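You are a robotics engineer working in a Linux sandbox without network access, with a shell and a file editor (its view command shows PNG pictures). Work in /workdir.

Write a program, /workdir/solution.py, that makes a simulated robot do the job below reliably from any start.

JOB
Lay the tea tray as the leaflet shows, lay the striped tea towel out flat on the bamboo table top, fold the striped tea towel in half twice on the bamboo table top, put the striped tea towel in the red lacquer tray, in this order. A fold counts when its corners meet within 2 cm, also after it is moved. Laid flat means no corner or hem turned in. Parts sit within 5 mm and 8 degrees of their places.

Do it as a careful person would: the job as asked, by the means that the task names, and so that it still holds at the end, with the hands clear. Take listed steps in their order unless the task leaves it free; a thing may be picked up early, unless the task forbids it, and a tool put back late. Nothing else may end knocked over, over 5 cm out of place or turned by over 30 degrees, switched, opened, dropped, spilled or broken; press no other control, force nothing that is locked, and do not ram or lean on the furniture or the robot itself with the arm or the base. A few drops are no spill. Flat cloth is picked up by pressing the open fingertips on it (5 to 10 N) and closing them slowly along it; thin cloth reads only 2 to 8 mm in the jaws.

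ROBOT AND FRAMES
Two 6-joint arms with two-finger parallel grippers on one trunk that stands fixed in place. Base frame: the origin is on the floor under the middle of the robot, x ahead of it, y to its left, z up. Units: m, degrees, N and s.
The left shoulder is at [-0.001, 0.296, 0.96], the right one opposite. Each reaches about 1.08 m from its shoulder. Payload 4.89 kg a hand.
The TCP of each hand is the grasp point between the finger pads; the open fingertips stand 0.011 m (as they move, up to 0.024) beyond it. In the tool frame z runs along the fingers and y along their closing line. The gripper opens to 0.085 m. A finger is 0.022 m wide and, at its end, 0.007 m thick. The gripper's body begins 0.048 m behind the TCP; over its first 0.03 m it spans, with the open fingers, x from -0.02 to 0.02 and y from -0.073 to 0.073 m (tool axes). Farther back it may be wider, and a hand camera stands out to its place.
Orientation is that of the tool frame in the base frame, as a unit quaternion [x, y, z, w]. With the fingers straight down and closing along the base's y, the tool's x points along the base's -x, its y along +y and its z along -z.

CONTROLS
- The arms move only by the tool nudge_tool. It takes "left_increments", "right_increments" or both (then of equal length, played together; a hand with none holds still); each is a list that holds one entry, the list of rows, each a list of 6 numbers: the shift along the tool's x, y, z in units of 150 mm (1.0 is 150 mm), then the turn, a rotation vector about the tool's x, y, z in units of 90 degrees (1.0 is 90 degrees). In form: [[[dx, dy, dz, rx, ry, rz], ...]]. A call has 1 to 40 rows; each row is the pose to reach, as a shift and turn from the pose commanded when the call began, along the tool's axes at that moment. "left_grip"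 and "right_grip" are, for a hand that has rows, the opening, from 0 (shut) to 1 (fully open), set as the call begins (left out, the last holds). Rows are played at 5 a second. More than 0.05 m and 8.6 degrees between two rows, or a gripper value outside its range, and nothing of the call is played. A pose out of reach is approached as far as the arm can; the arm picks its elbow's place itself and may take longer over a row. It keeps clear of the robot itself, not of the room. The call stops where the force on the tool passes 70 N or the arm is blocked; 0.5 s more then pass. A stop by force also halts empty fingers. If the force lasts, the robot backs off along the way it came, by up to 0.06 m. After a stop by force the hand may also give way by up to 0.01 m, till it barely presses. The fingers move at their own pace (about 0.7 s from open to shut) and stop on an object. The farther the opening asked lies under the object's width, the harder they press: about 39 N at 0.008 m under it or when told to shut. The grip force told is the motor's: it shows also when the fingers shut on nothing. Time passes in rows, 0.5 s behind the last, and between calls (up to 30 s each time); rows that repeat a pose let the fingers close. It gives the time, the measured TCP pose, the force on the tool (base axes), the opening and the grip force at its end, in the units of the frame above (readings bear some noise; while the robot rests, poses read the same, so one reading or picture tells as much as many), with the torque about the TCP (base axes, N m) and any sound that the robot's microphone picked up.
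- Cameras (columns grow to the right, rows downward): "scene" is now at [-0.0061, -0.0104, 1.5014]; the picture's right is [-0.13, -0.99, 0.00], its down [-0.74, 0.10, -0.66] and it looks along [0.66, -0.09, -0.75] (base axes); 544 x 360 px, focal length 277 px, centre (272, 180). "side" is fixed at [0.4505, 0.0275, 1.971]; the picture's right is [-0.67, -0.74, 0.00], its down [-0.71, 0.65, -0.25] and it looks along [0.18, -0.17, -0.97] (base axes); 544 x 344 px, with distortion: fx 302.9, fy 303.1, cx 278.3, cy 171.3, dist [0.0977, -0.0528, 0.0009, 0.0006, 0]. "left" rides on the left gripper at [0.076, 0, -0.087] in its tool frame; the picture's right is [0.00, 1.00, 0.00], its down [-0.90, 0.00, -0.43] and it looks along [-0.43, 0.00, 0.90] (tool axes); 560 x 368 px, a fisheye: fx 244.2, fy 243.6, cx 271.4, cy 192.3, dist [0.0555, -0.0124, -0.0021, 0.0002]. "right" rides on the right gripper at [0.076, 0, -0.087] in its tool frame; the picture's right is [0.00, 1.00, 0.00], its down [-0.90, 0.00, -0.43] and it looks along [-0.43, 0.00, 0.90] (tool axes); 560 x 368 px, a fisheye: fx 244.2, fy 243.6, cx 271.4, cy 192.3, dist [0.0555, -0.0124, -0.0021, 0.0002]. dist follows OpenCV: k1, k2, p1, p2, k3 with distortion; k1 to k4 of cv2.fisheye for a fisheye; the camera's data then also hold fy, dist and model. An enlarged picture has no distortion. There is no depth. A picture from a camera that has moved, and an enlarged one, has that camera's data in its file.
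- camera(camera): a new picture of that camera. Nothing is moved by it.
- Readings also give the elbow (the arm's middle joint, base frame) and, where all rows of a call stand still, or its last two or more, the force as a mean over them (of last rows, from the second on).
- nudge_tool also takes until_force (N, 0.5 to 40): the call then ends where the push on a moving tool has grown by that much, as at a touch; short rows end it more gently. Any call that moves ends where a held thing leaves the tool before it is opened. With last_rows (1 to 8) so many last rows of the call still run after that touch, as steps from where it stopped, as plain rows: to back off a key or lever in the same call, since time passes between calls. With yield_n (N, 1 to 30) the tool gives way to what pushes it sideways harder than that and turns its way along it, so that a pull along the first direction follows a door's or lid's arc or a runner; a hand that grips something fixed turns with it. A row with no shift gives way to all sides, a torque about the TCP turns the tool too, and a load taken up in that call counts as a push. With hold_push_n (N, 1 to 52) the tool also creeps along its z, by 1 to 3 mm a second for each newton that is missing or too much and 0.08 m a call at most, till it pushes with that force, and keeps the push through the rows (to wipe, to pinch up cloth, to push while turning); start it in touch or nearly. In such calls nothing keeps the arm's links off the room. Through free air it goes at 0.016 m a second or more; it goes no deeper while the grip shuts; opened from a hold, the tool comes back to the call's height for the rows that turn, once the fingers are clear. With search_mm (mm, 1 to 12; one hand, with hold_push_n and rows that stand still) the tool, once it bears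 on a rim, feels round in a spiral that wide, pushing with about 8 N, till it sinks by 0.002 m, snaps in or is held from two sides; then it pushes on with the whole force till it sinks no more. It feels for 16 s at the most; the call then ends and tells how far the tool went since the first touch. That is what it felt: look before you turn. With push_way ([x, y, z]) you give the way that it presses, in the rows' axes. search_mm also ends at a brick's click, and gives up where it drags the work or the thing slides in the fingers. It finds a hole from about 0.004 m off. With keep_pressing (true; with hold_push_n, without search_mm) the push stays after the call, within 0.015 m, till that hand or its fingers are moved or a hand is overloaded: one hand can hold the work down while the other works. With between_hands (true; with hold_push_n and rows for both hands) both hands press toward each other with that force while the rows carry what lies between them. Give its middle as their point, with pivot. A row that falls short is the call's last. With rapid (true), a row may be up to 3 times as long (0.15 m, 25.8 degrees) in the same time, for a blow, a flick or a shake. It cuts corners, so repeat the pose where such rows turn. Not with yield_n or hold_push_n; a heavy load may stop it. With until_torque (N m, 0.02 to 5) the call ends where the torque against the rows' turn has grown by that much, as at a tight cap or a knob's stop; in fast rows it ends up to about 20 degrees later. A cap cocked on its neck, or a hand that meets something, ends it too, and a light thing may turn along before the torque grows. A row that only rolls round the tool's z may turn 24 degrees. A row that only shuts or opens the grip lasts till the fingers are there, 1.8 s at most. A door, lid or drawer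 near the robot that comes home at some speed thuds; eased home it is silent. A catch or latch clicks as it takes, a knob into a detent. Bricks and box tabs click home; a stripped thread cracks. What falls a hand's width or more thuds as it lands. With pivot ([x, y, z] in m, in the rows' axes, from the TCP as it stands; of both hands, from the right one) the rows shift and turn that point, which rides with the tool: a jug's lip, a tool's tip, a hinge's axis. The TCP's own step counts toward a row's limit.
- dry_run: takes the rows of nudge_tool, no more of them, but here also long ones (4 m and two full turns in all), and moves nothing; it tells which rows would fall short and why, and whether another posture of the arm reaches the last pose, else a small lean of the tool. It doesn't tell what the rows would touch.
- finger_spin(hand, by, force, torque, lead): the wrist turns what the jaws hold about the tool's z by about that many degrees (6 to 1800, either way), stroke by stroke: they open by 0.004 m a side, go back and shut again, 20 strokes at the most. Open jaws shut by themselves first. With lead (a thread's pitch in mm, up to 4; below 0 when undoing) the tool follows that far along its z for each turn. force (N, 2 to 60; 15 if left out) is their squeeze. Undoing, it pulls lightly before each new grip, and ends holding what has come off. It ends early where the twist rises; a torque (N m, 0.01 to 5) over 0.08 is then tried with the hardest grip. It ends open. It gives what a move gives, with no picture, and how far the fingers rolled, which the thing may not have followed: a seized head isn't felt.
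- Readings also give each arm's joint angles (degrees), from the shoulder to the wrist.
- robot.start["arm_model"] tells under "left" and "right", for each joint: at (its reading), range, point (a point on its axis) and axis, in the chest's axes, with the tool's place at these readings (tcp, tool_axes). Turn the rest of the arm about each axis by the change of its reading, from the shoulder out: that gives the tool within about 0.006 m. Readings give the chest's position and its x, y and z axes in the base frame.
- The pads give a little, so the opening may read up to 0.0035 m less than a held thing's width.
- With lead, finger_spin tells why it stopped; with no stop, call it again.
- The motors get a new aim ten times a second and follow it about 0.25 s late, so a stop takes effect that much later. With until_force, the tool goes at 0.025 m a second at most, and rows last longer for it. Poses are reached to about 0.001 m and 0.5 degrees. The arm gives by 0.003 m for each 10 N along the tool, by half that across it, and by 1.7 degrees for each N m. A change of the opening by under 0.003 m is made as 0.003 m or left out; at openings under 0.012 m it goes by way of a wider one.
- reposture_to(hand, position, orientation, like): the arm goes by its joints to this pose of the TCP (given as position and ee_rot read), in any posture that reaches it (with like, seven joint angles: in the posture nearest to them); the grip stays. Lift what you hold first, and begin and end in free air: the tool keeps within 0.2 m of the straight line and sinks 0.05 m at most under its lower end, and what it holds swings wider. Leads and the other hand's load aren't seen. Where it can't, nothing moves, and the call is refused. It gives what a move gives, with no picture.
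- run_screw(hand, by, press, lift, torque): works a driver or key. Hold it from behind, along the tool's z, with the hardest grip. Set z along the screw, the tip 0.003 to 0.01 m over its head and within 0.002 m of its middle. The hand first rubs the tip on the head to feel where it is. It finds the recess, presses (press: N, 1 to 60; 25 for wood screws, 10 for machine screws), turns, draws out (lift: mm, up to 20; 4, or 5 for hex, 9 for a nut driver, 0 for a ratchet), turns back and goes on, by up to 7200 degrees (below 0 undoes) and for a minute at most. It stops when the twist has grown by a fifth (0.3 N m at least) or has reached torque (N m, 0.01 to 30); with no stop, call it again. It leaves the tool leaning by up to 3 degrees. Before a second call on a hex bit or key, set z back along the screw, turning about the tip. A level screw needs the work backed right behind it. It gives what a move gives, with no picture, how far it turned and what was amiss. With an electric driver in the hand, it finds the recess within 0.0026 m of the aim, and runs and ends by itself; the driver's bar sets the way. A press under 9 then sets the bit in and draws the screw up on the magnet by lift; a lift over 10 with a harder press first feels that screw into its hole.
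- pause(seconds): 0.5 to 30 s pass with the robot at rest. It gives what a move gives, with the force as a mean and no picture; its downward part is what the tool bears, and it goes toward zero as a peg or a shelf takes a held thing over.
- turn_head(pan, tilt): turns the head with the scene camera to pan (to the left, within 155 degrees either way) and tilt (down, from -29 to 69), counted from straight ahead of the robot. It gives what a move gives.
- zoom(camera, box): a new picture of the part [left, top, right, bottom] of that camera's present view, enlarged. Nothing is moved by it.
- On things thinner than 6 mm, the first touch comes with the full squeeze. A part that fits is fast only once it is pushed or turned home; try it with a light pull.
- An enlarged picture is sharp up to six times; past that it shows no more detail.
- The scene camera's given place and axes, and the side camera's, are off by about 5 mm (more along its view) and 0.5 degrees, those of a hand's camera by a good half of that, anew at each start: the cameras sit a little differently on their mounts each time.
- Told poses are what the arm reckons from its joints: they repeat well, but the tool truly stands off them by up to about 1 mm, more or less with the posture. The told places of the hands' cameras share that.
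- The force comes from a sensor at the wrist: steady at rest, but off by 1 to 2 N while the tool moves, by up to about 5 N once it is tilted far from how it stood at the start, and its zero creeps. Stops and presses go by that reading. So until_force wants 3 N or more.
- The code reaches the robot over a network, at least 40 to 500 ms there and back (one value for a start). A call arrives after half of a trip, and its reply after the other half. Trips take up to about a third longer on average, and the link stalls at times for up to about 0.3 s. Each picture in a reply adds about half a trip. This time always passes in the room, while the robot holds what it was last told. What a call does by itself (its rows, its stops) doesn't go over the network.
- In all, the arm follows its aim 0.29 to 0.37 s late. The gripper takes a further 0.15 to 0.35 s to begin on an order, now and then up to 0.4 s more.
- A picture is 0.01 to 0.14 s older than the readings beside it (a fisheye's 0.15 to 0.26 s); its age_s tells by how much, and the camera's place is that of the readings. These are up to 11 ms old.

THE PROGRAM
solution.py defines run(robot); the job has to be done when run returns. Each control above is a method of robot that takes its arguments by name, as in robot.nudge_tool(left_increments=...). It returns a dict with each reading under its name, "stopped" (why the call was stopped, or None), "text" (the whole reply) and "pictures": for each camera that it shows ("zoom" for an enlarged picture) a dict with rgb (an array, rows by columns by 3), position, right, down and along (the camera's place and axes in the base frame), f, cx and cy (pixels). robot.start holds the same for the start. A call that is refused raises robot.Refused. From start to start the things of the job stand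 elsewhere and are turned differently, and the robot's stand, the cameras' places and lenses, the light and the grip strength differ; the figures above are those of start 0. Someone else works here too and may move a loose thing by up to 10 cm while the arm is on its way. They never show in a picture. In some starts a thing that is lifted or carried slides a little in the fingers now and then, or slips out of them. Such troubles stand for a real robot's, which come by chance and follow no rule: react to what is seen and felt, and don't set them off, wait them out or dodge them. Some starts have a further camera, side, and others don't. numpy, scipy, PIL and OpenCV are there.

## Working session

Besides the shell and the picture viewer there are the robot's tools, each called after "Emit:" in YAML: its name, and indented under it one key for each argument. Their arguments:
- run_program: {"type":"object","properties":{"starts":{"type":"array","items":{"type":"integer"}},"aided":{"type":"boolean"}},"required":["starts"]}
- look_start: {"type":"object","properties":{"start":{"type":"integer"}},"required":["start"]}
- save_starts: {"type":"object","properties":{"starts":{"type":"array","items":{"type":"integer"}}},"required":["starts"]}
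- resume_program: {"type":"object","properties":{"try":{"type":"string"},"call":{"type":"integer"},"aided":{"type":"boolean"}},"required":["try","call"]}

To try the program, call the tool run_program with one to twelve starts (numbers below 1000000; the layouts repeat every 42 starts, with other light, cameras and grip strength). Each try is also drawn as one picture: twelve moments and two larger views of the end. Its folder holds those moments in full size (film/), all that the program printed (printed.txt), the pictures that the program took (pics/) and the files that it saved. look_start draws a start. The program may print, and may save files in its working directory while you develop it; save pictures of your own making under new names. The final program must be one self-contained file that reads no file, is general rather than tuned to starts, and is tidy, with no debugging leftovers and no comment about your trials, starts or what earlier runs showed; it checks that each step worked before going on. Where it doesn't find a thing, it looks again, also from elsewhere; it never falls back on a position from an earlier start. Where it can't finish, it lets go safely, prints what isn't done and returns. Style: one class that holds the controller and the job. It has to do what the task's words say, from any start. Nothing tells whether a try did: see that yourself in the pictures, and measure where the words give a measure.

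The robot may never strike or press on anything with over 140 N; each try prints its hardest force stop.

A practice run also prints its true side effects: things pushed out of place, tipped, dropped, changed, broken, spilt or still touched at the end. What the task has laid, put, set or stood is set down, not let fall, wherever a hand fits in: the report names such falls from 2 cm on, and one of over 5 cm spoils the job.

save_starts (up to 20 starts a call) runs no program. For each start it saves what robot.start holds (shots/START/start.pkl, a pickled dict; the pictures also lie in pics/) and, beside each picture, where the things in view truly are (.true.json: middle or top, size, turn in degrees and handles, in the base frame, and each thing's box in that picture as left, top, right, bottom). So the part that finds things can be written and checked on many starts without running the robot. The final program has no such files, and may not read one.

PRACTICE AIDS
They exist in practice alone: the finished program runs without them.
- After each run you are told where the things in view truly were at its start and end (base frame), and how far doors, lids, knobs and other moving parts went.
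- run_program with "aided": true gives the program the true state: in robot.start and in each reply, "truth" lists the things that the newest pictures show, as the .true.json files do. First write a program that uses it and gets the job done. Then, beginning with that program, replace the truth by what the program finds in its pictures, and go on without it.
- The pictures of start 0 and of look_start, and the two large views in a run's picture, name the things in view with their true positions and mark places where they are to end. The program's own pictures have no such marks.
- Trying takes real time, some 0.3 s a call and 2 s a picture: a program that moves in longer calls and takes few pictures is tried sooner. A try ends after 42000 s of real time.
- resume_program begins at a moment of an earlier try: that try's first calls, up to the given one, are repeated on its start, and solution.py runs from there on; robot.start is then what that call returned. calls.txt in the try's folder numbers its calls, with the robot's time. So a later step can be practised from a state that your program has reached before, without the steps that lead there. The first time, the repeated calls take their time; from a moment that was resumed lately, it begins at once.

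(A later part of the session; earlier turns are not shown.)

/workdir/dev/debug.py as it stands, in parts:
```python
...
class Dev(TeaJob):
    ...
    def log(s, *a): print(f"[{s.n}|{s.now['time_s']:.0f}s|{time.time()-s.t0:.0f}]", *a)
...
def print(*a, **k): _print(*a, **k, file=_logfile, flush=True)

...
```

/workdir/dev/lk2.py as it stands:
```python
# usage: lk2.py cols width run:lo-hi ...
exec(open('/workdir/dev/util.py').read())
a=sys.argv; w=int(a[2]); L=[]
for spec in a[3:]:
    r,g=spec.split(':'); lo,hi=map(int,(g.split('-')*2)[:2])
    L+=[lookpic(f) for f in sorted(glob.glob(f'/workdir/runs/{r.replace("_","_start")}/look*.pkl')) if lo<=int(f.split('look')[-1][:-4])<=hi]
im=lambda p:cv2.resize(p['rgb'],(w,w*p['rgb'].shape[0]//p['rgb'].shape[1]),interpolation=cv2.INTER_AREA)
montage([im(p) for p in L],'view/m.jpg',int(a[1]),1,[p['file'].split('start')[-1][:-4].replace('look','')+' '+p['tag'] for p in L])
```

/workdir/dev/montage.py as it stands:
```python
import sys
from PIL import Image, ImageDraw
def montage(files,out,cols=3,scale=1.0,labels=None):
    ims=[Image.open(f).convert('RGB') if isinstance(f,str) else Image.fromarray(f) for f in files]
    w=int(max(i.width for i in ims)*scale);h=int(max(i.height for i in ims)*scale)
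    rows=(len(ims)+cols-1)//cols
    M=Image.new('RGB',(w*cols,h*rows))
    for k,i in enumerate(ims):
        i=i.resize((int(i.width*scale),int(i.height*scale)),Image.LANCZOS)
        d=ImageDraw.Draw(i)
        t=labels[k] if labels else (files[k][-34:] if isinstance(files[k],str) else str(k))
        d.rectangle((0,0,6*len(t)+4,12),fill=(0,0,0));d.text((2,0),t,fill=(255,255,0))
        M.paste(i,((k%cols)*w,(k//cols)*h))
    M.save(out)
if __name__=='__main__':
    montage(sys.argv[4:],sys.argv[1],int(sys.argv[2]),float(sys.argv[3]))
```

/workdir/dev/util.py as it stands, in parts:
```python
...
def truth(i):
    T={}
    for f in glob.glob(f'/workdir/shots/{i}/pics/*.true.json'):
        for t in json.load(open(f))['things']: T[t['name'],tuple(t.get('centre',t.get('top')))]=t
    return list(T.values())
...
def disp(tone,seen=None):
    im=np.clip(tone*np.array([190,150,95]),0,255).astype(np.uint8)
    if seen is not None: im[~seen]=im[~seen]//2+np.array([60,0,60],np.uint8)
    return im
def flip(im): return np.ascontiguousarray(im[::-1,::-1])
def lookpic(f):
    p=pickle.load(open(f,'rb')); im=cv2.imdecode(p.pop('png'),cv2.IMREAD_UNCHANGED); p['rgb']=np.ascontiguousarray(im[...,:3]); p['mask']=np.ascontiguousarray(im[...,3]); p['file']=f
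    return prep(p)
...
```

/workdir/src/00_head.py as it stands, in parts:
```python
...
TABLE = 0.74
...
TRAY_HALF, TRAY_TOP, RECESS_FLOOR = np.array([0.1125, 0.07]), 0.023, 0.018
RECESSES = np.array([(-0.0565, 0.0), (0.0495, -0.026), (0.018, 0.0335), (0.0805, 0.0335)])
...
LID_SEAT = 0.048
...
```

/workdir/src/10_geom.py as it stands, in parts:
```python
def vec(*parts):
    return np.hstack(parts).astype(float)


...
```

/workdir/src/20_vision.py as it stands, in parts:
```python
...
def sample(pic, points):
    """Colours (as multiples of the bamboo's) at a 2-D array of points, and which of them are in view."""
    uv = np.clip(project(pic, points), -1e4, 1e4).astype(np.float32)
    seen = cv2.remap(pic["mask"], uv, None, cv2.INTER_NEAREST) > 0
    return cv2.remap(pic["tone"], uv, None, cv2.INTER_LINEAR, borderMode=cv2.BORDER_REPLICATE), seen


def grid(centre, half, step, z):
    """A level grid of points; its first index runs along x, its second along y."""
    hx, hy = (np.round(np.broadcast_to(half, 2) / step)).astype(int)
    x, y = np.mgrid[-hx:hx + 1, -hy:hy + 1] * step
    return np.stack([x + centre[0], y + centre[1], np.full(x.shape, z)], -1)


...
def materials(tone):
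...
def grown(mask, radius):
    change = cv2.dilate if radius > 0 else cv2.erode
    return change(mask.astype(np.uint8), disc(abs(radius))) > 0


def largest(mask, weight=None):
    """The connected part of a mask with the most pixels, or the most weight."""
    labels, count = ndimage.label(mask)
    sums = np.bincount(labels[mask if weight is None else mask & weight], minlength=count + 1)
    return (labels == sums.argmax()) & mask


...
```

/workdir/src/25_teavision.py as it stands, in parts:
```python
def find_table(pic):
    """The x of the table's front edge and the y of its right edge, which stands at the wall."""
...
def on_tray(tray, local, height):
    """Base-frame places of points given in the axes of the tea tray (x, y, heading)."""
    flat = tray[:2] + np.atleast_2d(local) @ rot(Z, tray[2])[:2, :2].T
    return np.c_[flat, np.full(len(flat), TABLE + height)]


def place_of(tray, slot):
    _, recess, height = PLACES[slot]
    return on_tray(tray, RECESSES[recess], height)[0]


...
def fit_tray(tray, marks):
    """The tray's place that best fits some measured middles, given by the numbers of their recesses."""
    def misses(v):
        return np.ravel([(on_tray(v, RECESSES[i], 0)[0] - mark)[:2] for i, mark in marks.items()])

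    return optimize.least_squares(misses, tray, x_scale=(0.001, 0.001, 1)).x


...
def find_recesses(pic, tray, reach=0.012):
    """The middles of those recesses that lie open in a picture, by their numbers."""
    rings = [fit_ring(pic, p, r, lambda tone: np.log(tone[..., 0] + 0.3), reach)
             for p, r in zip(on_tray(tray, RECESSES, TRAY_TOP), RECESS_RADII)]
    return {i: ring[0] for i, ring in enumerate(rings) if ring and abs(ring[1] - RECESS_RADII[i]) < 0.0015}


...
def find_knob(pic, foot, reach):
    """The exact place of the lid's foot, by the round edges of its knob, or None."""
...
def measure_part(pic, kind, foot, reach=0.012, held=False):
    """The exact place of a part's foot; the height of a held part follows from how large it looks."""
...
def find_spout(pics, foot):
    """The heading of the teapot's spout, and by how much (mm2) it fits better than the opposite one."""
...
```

```bash
cd /workdir && cut -c1-220 runs/013_start8/log.txt | head -150
```

```text
[0|0s|0] VARIANT {'corner': 0.054, 'fold': 0.06, 'hands': ['left'], 'carry': 0.06, 'attempts': 5}
[15|24s|50] locate [0, 'pic', 0] -> [[0.5947, -0.5689, 0.74], 76.5, 'arr(401, 561)']
[20|37s|78] take_part ['teapot', [0.5947, -0.5689, 0.74], [0.5948, -0.5681, 0.7732, 76.5, -3.5017, -14.5855]] -> True
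[24|47s|119] FELT 0.1 [-0.3, -0.3, 1.5]
[24|47s|119] set_part_down ['teapot', [0.0, 0.0008, 0.0332], [0.7349, -0.5934, 0.758]] -> True
[27|51s|126] sits [0] -> True
[31|58s|140] locate [1, 'pic', 0] -> [[0.4795, -0.6397, 0.74], None, 'arr(401, 561)']
[36|72s|161] take_part ['lid', [0.4795, -0.6397, 0.74], [0.4795, -0.6279, 0.7818, 90.0, -0.0, -35.0]] -> True
[39|84s|184] FELT 0.3 [1.0, -0.1, 1.9]
[39|84s|184] set_part_down ['lid', [0.0, 0.0117, 0.0418], [0.7363, -0.5946, 0.806]] -> True
[42|87s|191] sits [1] -> True
[46|95s|205] locate [2, 'pic', 0] -> [[0.5737, -0.3839, 0.74], None, 'arr(401, 561)']
[51|106s|222] take_part ['cup', [0.5737, -0.3839, 0.74], [0.574, -0.3837, 0.7757, 30.0, -4.3301, -2.5]] -> True
[55|119s|247] FELT 0.2 [0.1, -0.3, 0.6]
[55|119s|247] set_part_down ['cup', [0.0003, 0.0002, 0.0357], [0.7613, -0.4875, 0.758]] -> True
[58|122s|254] sits [2] -> True
[62|128s|265] locate [3, 'pic', 0] -> [[0.5026, -0.5681, 0.74], None, 'arr(401, 561)']
[67|139s|283] take_part ['cup', [0.5026, -0.5681, 0.74], [0.5023, -0.568, 0.7757, -15.0, 4.8296, -1.2941]] -> True
[71|151s|310] FELT 0.5 [-0.1, -0.2, 0.2]
[71|151s|310] set_part_down ['cup', [-0.0003, 0.0001, 0.0357], [0.7016, -0.5188, 0.758]] -> True
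[74|155s|317] sits [3] -> True
[78|161s|330] locate [4, 'pic', 0] -> [[0.501, -0.2957, 0.74], None, 'arr(401, 561)']
[80|168s|342] take_part ['cup', [0.501, -0.2957, 0.74], [0.5009, -0.2954, 0.7757, 105.0, 1.2941, -4.8296]] -> False
[88|182s|369] sits [0, 'pic'] -> False
[88|182s|369] sits [0, 'pic'] -> False
[88|182s|369] sits [1, 'pic'] -> False
[88|182s|369] sits [1, 'pic'] -> False
[88|182s|369] sits [2, 'pic'] -> True
[88|182s|369] sits [3, 'pic'] -> True
[88|182s|369] sits [4, 'pic'] -> False
[88|182s|369] sits [4, 'pic'] -> False
[88|182s|369] inspect_tray [[0.7321, -0.5368, 88.7959]] -> None
[92|187s|379] locate [0, 'pic', 1] -> None
[98|197s|400] sits [0, 'pic'] -> False
[98|197s|400] sits [0, 'pic'] -> False
[98|197s|400] sits [1, 'pic'] -> False
[98|197s|400] sits [1, 'pic'] -> False
[98|197s|400] sits [2, 'pic'] -> True
[98|197s|400] sits [3, 'pic'] -> True
[98|197s|400] sits [4, 'pic'] -> False
[98|197s|400] sits [4, 'pic'] -> False
[98|197s|400] inspect_tray [[0.7351, -0.5369, 89.7959]] -> None
[102|202s|412] locate [0, 'pic', 2] -> None
[108|212s|435] sits [0, 'pic'] -> False
[108|212s|435] sits [0, 'pic'] -> False
[108|212s|435] sits [1, 'pic'] -> False
[108|212s|435] sits [1, 'pic'] -> False
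[108|212s|435] sits [2, 'pic'] -> True
[108|212s|435] sits [3, 'pic'] -> True
[108|212s|435] sits [4, 'pic'] -> False
[108|212s|435] sits [4, 'pic'] -> False
[108|212s|435] inspect_tray [[0.7351, -0.5369, 89.7959]] -> None
[112|217s|446] locate [0, 'pic', 3] -> None
[118|226s|468] sits [0, 'pic'] -> False
[118|226s|468] sits [0, 'pic'] -> False
[118|226s|468] sits [1, 'pic'] -> False
[118|226s|468] sits [1, 'pic'] -> False
[118|226s|468] sits [2, 'pic'] -> True
[118|226s|468] sits [3, 'pic'] -> True
[118|226s|468] sits [4, 'pic'] -> False
[118|226s|468] sits [4, 'pic'] -> False
[118|226s|468] inspect_tray [[0.7334, -0.5382, 89.7959]] -> None
[122|231s|479] locate [0, 'pic', 4] -> None
[128|240s|499] sits [0, 'pic'] -> False
[128|240s|499] sits [0, 'pic'] -> False
[128|240s|499] sits [1, 'pic'] -> False
[128|240s|499] sits [1, 'pic'] -> False
[128|240s|499] sits [2, 'pic'] -> True
[128|240s|499] sits [3, 'pic'] -> True
[128|240s|499] sits [4, 'pic'] -> False
[128|240s|499] sits [4, 'pic'] -> False
[128|240s|499] inspect_tray [[0.7334, -0.5387, 89.7959]] -> None
[132|246s|509] locate [0, 'pic', 5] -> None
[138|257s|533] sits [0, 'pic'] -> False
[138|257s|533] sits [0, 'pic'] -> False
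[138|257s|533] sits [1, 'pic'] -> False
[138|257s|533] sits [1, 'pic'] -> False
[138|257s|533] sits [2, 'pic'] -> True
[138|257s|533] sits [3, 'pic'] -> True
[138|257s|533] sits [4, 'pic'] -> False
[138|257s|533] sits [4, 'pic'] -> False
[138|257s|533] inspect_tray [[0.7332, -0.5339, 89.7959]] -> None
[142|262s|544] locate [0, 'pic', 6] -> None
[148|273s|568] sits [0, 'pic'] -> False
[148|273s|568] sits [0, 'pic'] -> False
[148|273s|568] sits [1, 'pic'] -> False
[148|273s|568] sits [1, 'pic'] -> False
[148|273s|568] sits [2, 'pic'] -> True
[148|273s|569] sits [3, 'pic'] -> True
[148|273s|569] sits [4, 'pic'] -> False
[148|273s|569] sits [4, 'pic'] -> False
[148|273s|569] inspect_tray [[0.7329, -0.5367, 89.7959]] -> None
[152|278s|581] locate [0, 'pic', 7] -> None
[158|287s|603] sits [0, 'pic'] -> False
[158|287s|603] sits [0, 'pic'] -> False
[158|287s|603] sits [1, 'pic'] -> False
[158|287s|603] sits [1, 'pic'] -> False
[158|287s|603] sits [2, 'pic'] -> True
[158|287s|603] sits [3, 'pic'] -> True
[158|287s|603] sits [4, 'pic'] -> False
[158|287s|603] sits [4, 'pic'] -> False
[158|287s|603] inspect_tray [[0.7298, -0.5379, 87.7959]] -> None
[162|296s|623] locate [0, 'pic', 8] -> None
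Traceback (most recent call last):
  File "solution.py", line 1510, in run
    s.find_workplace(); s.lay_tea_tray(); checkpoint(s); s.find_lane()
                        ~~~~~~~~~~~~~~^^
  File "solution.py", line 941, in lay_tea_tray
    raise RuntimeError(f"the {PLACES[slot][0]} could not be set in its place")
RuntimeError: the teapot could not be set in its place
```

```bash
cd /workdir && python3 dev/lk2.py 4 400 013_6:3 013_8:42 013_8:78-98 && ls runs/013_start8/look0[4789]*
```

```text
runs/013_start8/look042.pkl
runs/013_start8/look044.pkl
runs/013_start8/look046.pkl
runs/013_start8/look048.pkl
runs/013_start8/look074.pkl
runs/013_start8/look076.pkl
runs/013_start8/look078.pkl
runs/013_start8/look080.pkl
runs/013_start8/look084.pkl
runs/013_start8/look086.pkl
runs/013_start8/look088.pkl
runs/013_start8/look090.pkl
runs/013_start8/look092.pkl
runs/013_start8/look094.pkl
runs/013_start8/look096.pkl
runs/013_start8/look098.pkl
```

View /workdir/view/m.jpg

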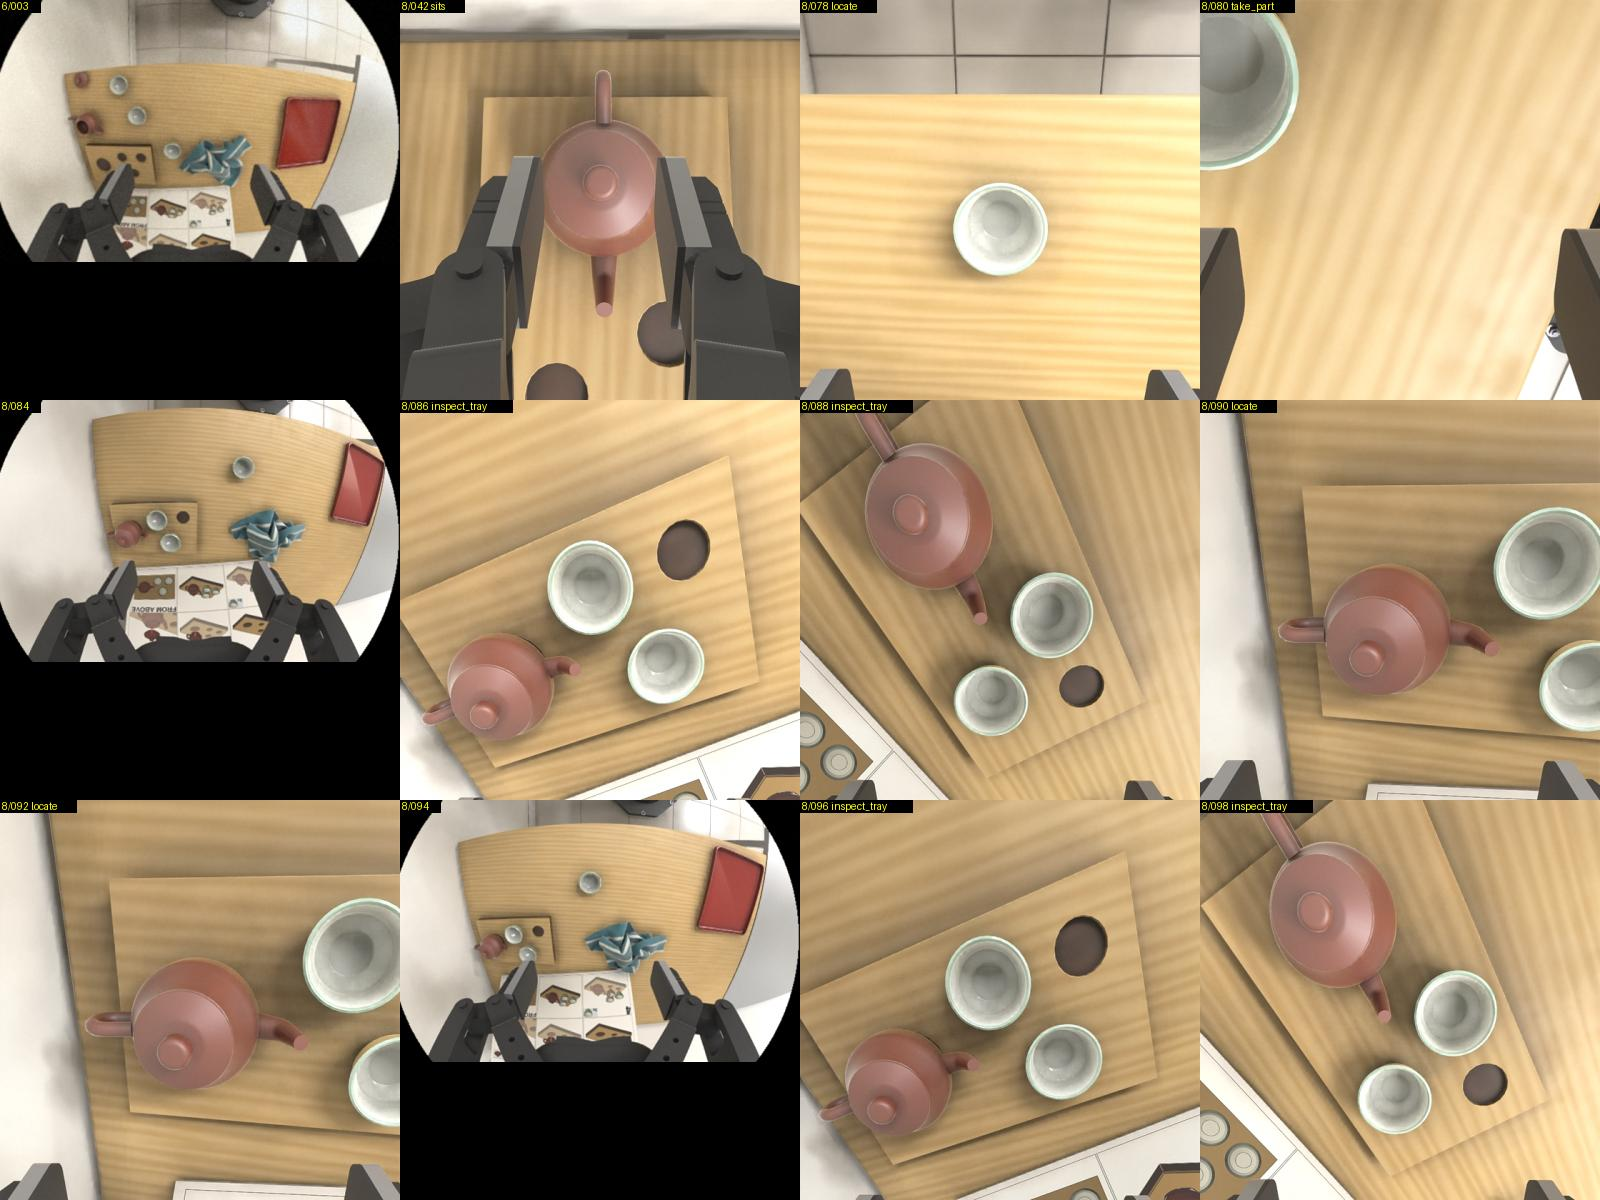

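```bash
cd /workdir && cat > dev/t25.py <<'E'
exec(open('/workdir/dev/util.py').read())
p=lookpic('runs/013_start6/look003.pkl'); print(find_table(p)); print([ (k,v[0].get('top'),v[0].get('centre')) for k,v in p['truth'].items()])
points = grid((0.65, -0.25), (0.45, 0.65), 0.002, TABLE)
tone, seen = sample(p, points); wood = materials(tone)["wood"] & seen
top = largest(grown(grown(wood, -12), 12))
im=disp(tone,seen); im2=im.copy(); im2[wood]=(0,255,0); im2[top]=(0,0,255)
ims=[flip(im),flip(im2)]
for n in (42,86,88,90,96,98):
    p=lookpic('runs/013_start8/look%03d.pkl'%n)
    foot=vec(0.7363, -0.5946, 0.806)
    step, top = 0.0004, foot + 0.0265 * Z
    points = grid(top, 0.026, step, top[2])
    tone, seen = sample(p, points)
    gx, gy = np.gradient(cv2.GaussianBlur(np.log(tone.sum(-1)), (0, 0), 1.0))
    edges = ((gx + 1j * gy) * grown(seen, -2)) ** 2
    edges /= np.abs(edges) + np.percentile(np.abs(edges), 85) + 1e-12
    x, y = np.mgrid[-25:26, -25:26] * step
    band = np.abs(np.hypot(x, y) - 0.0062) < 0.0017
    kernel = band * np.exp(2j * np.arctan2(y, x)) / band.sum()
    votes = cv2.filter2D(edges.real, -1, kernel.real) + cv2.filter2D(edges.imag, -1, kernel.imag)
    print(n,votes.max(),points.reshape(-1,3)[votes.argmax()],find_knob(p,foot,.008),measure_part(p,'teapot',foot-LID_SEAT*Z,.008),find_spout([p],foot-LID_SEAT*Z),[(k,v[0]['centre']) for k,v in p['truth'].items() if 'lid' in k or 'teapot' in k])
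    ims.append(cv2.resize(flip(disp(tone,seen)),(400,400)))
montage(ims,'view/m.jpg',4,1)
E
python3 dev/t25.py
```

```text
[np.float64(0.535), np.float64(0.19899999999999995)]
[('red lacquer tray', None, [0.725, 0.075, 0.749]), ('towel tray', [0.725, 0.075, 0.744], None), ('clay teapot', None, [0.687, -0.609, 0.767]), ('small tea cup', None, [0.581, -0.49, 0.756]), ('bamboo table top', [0.884, -0.22, 0.74], None), ('striped tea towel', None, [0.81, -0.229, 0.762]), ('teapot lid', None, [0.559, -0.62, 0.754])]
42 0.39350784 [ 0.7375 -0.5954  0.8325] [ 0.7375 -0.5954  0.806 ] None (np.float64(90.0), np.float64(102.3540608864958)) [('teapot lid', [0.737, -0.596, 0.82]), ('clay teapot', [0.735, -0.596, 0.785])]
86 0.34693545 [ 0.7379 -0.5982  0.8325] [ 0.7379 -0.5982  0.806 ] None (np.float64(90.0), np.float64(68.12195943550353)) [('teapot lid', [0.737, -0.596, 0.82]), ('clay teapot', [0.735, -0.596, 0.785])]
88 0.340478 [ 0.7375 -0.5978  0.8325] [ 0.7375 -0.5978  0.806 ] None (np.float64(90.0), np.float64(15.288892042626742)) [('teapot lid', [0.737, -0.596, 0.82]), ('clay teapot', [0.735, -0.596, 0.785])]
90 0.34047362 [ 0.7387 -0.597   0.8325] [ 0.7387 -0.597   0.806 ] None (np.float64(90.0), np.float64(88.73011268211974)) [('teapot lid', [0.737, -0.596, 0.82]), ('clay teapot', [0.735, -0.596, 0.785])]
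96 0.3592043 [ 0.7379 -0.5978  0.8325] [ 0.7379 -0.5978  0.806 ] None (np.float64(90.0), np.float64(72.87232679865048)) [('teapot lid', [0.737, -0.596, 0.82]), ('clay teapot', [0.735, -0.596, 0.785])]
98 0.3351766 [ 0.7379 -0.5978  0.8325] [ 0.7379 -0.5978  0.806 ] None (np.float64(90.0), np.float64(18.25029769279888)) [('teapot lid', [0.737, -0.596, 0.82]), ('clay teapot', [0.735, -0.596, 0.785])]
```

View /workdir/view/m.jpg

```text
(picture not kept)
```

```bash
cd /workdir && cat > dev/t26.py <<'E'
exec(open('/workdir/dev/util.py').read())
for t in truth(8): print(t)
for d in sorted(glob.glob('runs/013_start*')):
    fs=sorted(glob.glob(d+'/state*.pkl'))
    if not fs: continue
    s=pickle.load(open(fs[0],'rb')); T=s['truth']
    print(d,s['tray'],[ (k,v[0].get('centre',v[0].get('top')),v[0].get('turn')) for k,v in T.items() if 'tea tray' in k])
    print('   ',{k:np.round(1000*(v-place_of(s['tray'],k)))[:2].tolist() for k,v in s['seated'].items()},[(k,np.round(1000*(np.array(T[k][0]['centre'])-place_of(s['tray'],0))).tolist()) for k in ('clay teapot','teapot lid')])
E
python3 dev/t26.py; grep -h FELT runs/013_start*/log.txt | awk '{printf "%s ", $3}'; cat runs/013_start8/printed.txt | head -30
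```

```text
{'name': 'clay teapot', 'centre': [0.593, -0.569, 0.767], 'size': [0.12, 0.066, 0.055], 'yaw': -103.0, 'tilt': 0, 'foot_top_z': [0.74, 0.795], 'box': [-8, 153, 26, 188]}
{'name': 'teapot lid', 'centre': [0.478, -0.639, 0.754], 'size': [0.049, 0.049, 0.028], 'yaw': 170.0, 'tilt': 0, 'foot_top_z': [0.74, 0.768], 'box': [-15, 109, -1, 136]}
{'name': 'small tea cup', 'centre': [0.502, -0.568, 0.756], 'size': [0.05, 0.049, 0.033], 'yaw': -91.0, 'tilt': 0, 'foot_top_z': [0.74, 0.773], 'box': [-9, 113, 15, 146]}
{'name': 'small tea cup', 'centre': [0.572, -0.383, 0.756], 'size': [0.05, 0.049, 0.033], 'yaw': -13.0, 'tilt': 0, 'foot_top_z': [0.74, 0.773], 'box': [47, 142, 74, 172]}
{'name': 'small tea cup', 'centre': [0.5, -0.295, 0.756], 'size': [0.05, 0.049, 0.033], 'yaw': -27.0, 'tilt': 0, 'foot_top_z': [0.74, 0.773], 'box': [70, 89, 105, 128]}
{'name': 'striped tea towel', 'centre': [0.749, -0.217, 0.761], 'corners': [[0.675, -0.243, 0.772], [0.73, -0.334, 0.754], [0.841, -0.178, 0.756], [0.724, -0.105, 0.752]], 'top_z': 0.818, 'own_corners': [[0.777, -0.1, 0.741], [0.714, -0.203, 0.741], [0.746, -0.324, 0.741], [0.808, -0.193, 0.769]], 'lies_open': 0.22, 'box': [103, 205, 222, 282]}
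{'name': 'bamboo table top', 'top': [0.784, -0.22, 0.74], 'size': [0.93, 0.69], 'yaw': -90.0}
{'name': 'towel tray', 'top': [0.585, 0.105, 0.744], 'size': [0.207, 0.237], 'yaw': -95.0}
{'name': 'red lacquer tray', 'centre': [0.585, 0.105, 0.749], 'size': [0.215, 0.245, 0.018], 'yaw': -95.0, 'tilt': 0, 'foot_top_z': [0.74, 0.758], 'box': [268, 61, 430, 231]}
runs/013_start0 [ 0.7848 -0.4373 90.0073] [('tea tray', [0.784, -0.435, 0.751], None)]
    {0: [0.0, 0.0], 1: [0.0, -1.0], 2: [-0.0, -0.0], 3: [0.0, 0.0], 4: [0.0, -0.0]} [('clay teapot', [0.0, -0.0, 27.0]), ('teapot lid', [0.0, -1.0, 62.0])]
runs/013_start1 [ 0.7339 -0.4355 89.9464] [('tea tray', [0.734, -0.435, 0.751], None)]
    {0: [-0.0, 0.0], 1: [0.0, -1.0], 2: [-0.0, 0.0], 3: [0.0, 0.0], 4: [1.0, 1.0]} [('clay teapot', [-1.0, -2.0, 27.0]), ('teapot lid', [0.0, -2.0, 62.0])]
runs/013_start13 [ 0.6855 -0.487  89.8057] [('tea tray', [0.684, -0.485, 0.751], None)]
    {0: [-0.0, -1.0], 1: [2.0, -2.0], 2: [-1.0, -1.0], 3: [-0.0, -1.0], 4: [0.0, -0.0]} [('clay teapot', [-0.0, -2.0, 27.0]), ('teapot lid', [-0.0, -2.0, 62.0])]
runs/013_start17 [ 0.8348 -0.4872 89.9971] [('tea tray', [0.834, -0.485, 0.751], None)]
    {0: [1.0, -1.0], 1: [1.0, -2.0], 2: [1.0, -1.0], 3: [-0.0, -1.0], 4: [1.0, -1.0]} [('clay teapot', [0.0, -1.0, 27.0]), ('teapot lid', [0.0, -2.0, 62.0])]
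runs/013_start21 [ 0.6346 -0.5362 90.1126] [('tea tray', [0.634, -0.535, 0.751], None)]
    {0: [-1.0, -1.0], 1: [-1.0, -1.0], 2: [-0.0, 1.0], 3: [0.0, 1.0], 4: [1.0, -0.0]} [('clay teapot', [-1.0, -1.0, 27.0]), ('teapot lid', [-2.0, -0.0, 62.0])]
runs/013_start3 [ 0.6847 -0.4847 89.6238] [('tea tray', [0.684, -0.485, 0.751], None)]
    {0: [1.0, -3.0], 1: [1.0, -3.0], 2: [-0.0, 0.0], 3: [0.0, 1.0], 4: [1.0, 1.0]} [('clay teapot', [1.0, -4.0, 27.0]), ('teapot lid', [-0.0, -4.0, 62.0])]
runs/013_start4 [ 0.7348 -0.4355 89.6963] [('tea tray', [0.734, -0.435, 0.751], None)]
    {0: [1.0, -0.0], 1: [2.0, -1.0], 2: [1.0, -0.0], 3: [1.0, 0.0], 4: [1.0, -0.0]} [('clay teapot', [1.0, -2.0, 27.0]), ('teapot lid', [2.0, -3.0, 62.0])]
runs/013_start5 [ 0.8337 -0.5379 90.0742] [('tea tray', [0.834, -0.535, 0.751], None)]
    {0: [-0.0, -1.0], 1: [-0.0, -1.0], 2: [-1.0, -0.0], 3: [-1.0, -1.0], 4: [-1.0, -0.0]} [('clay teapot', [0.0, 0.0, 27.0]), ('teapot lid', [-1.0, 1.0, 62.0])]
runs/013_start7 [ 0.7349 -0.4369 89.9005] [('tea tray', [0.734, -0.435, 0.751], None)]
    {0: [0.0, 0.0], 1: [1.0, -1.0], 2: [1.0, -0.0], 3: [-0.0, -0.0], 4: [0.0, -1.0]} [('clay teapot', [-1.0, -2.0, 27.0]), ('teapot lid', [0.0, -1.0, 62.0])]
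runs/013_start9 [ 0.7351 -0.4384 89.5588] [('tea tray', [0.734, -0.435, 0.751], None)]
    {0: [1.0, -1.0], 1: [2.0, -2.0], 2: [-0.0, -2.0], 3: [-0.0, -1.0], 4: [-1.0, -1.0]} [('clay teapot', [0.0, -1.0, 27.0]), ('teapot lid', [0.0, -1.0, 62.0])]
0.1 -0.3 0.2 0.1 0.4 0.6 -0.2 0.5 -0.3 0.0 -0.9 0.1 0.5 0.8 -0.1 0.2 -0.1 -0.3 -0.3 0.5 0.6 -0.3 -0.1 -0.1 0.7 0.0 -0.3 0.6 0.6 0.5 0.2 0.2 0.0 0.6 0.2 0.4 1.3 0.3 0.8 -0.1 0.9 0.1 0.7 0.4 0.1 0.1 0.1 0.3 0.2 0.5 -0.6 -0.1 0.5 -0.6 0.0 
```

```bash
cd /workdir && cat > dev/t27.py <<'E'
exec(open('/workdir/dev/util.py').read())
ims=[]
for d in sorted(glob.glob('runs/013_start*')):
    fs=sorted(glob.glob(d+'/state*.pkl'))
    if not fs: continue
    s=pickle.load(open(fs[0],'rb')); T=s['truth']; tray=s['tray']
    c=np.array(T['tea tray'][0]['centre'])
    L=[lookpic(f) for f in sorted(glob.glob(d+'/look0*.pkl'))]
    cups=set()
    for p in L[-12:]:
        for t in p['truth'].get('small tea cup',[]):
            if t['centre'][2]>.77 and t['centre'][2]<.777: cups.add(tuple(np.round(1000*(np.array(t['centre'])-c))[:2].tolist()))
    print(d,T['tea tray'][0]['size'],sorted(cups),[np.round(1000*(np.array(T[k][0]['centre'])-c))[:2].tolist() for k in ('clay teapot','teapot lid')],T['clay teapot'][0]['yaw'])
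    if len(ims)<4:
        p=L[3]; r=find_recesses(p,tray); t=fit_tray(tray,r)
        pts=grid(t[:2],(.085,.13),.0004,TABLE+TRAY_TOP); tone,seen=sample(p,pts); im=np.ascontiguousarray(disp(tone,seen))
        for q in [(a*.1125,b*.07) for a in (-1,1) for b in (-1,0,1)]+list(RECESSES):
            u=np.round((on_tray(t,q,0)[0,:2]-pts[0,0,:2])/.0004).astype(int); cv2.circle(im,(int(u[1]),int(u[0])),2,(255,0,0),-1)
        ims.append(flip(im))
montage(ims,'view/m.jpg',2,1)
E
python3 dev/t27.py
```

```text
runs/013_start0 [0.225, 0.14, 0.023] [(-33.0, 17.0), (-33.0, 79.0), (26.0, 48.0)] [[1.0, -59.0], [1.0, -60.0]] -90.0
runs/013_start1 [0.225, 0.14, 0.023] [(-33.0, 17.0), (-33.0, 80.0), (25.0, 48.0)] [[-1.0, -59.0], [0.0, -59.0]] -90.0
runs/013_start13 [0.225, 0.14, 0.023] [(-34.0, 16.0), (-32.0, 79.0), (26.0, 46.0)] [[1.0, -60.0], [1.0, -60.0]] -90.0
runs/013_start17 [0.225, 0.14, 0.023] [(-34.0, 16.0), (-32.0, 78.0), (27.0, 47.0)] [[1.0, -60.0], [1.0, -61.0]] -90.0
runs/013_start21 [0.225, 0.14, 0.023] [(-33.0, 17.0), (26.0, 49.0)] [[0.0, -59.0], [-1.0, -58.0]] -90.0
runs/013_start3 [0.225, 0.14, 0.023] [(-34.0, 18.0), (26.0, 48.0)] [[1.0, -60.0], [0.0, -60.0]] -90.0
runs/013_start4 [0.225, 0.14, 0.023] [(-34.0, 17.0), (-32.0, 79.0), (27.0, 47.0)] [[1.0, -59.0], [2.0, -60.0]] -89.0
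runs/013_start5 [0.225, 0.14, 0.023] [(-34.0, 15.0), (26.0, 47.0)] [[0.0, -59.0], [-1.0, -58.0]] -90.0
runs/013_start7 [0.225, 0.14, 0.023] [(-34.0, 16.0), (-33.0, 78.0), (26.0, 47.0)] [[0.0, -60.0], [1.0, -59.0]] -90.0
runs/013_start9 [0.225, 0.14, 0.023] [(-34.0, 79.0), (-33.0, 16.0), (26.0, 45.0)] [[1.0, -61.0], [1.0, -61.0]] -90.0
```

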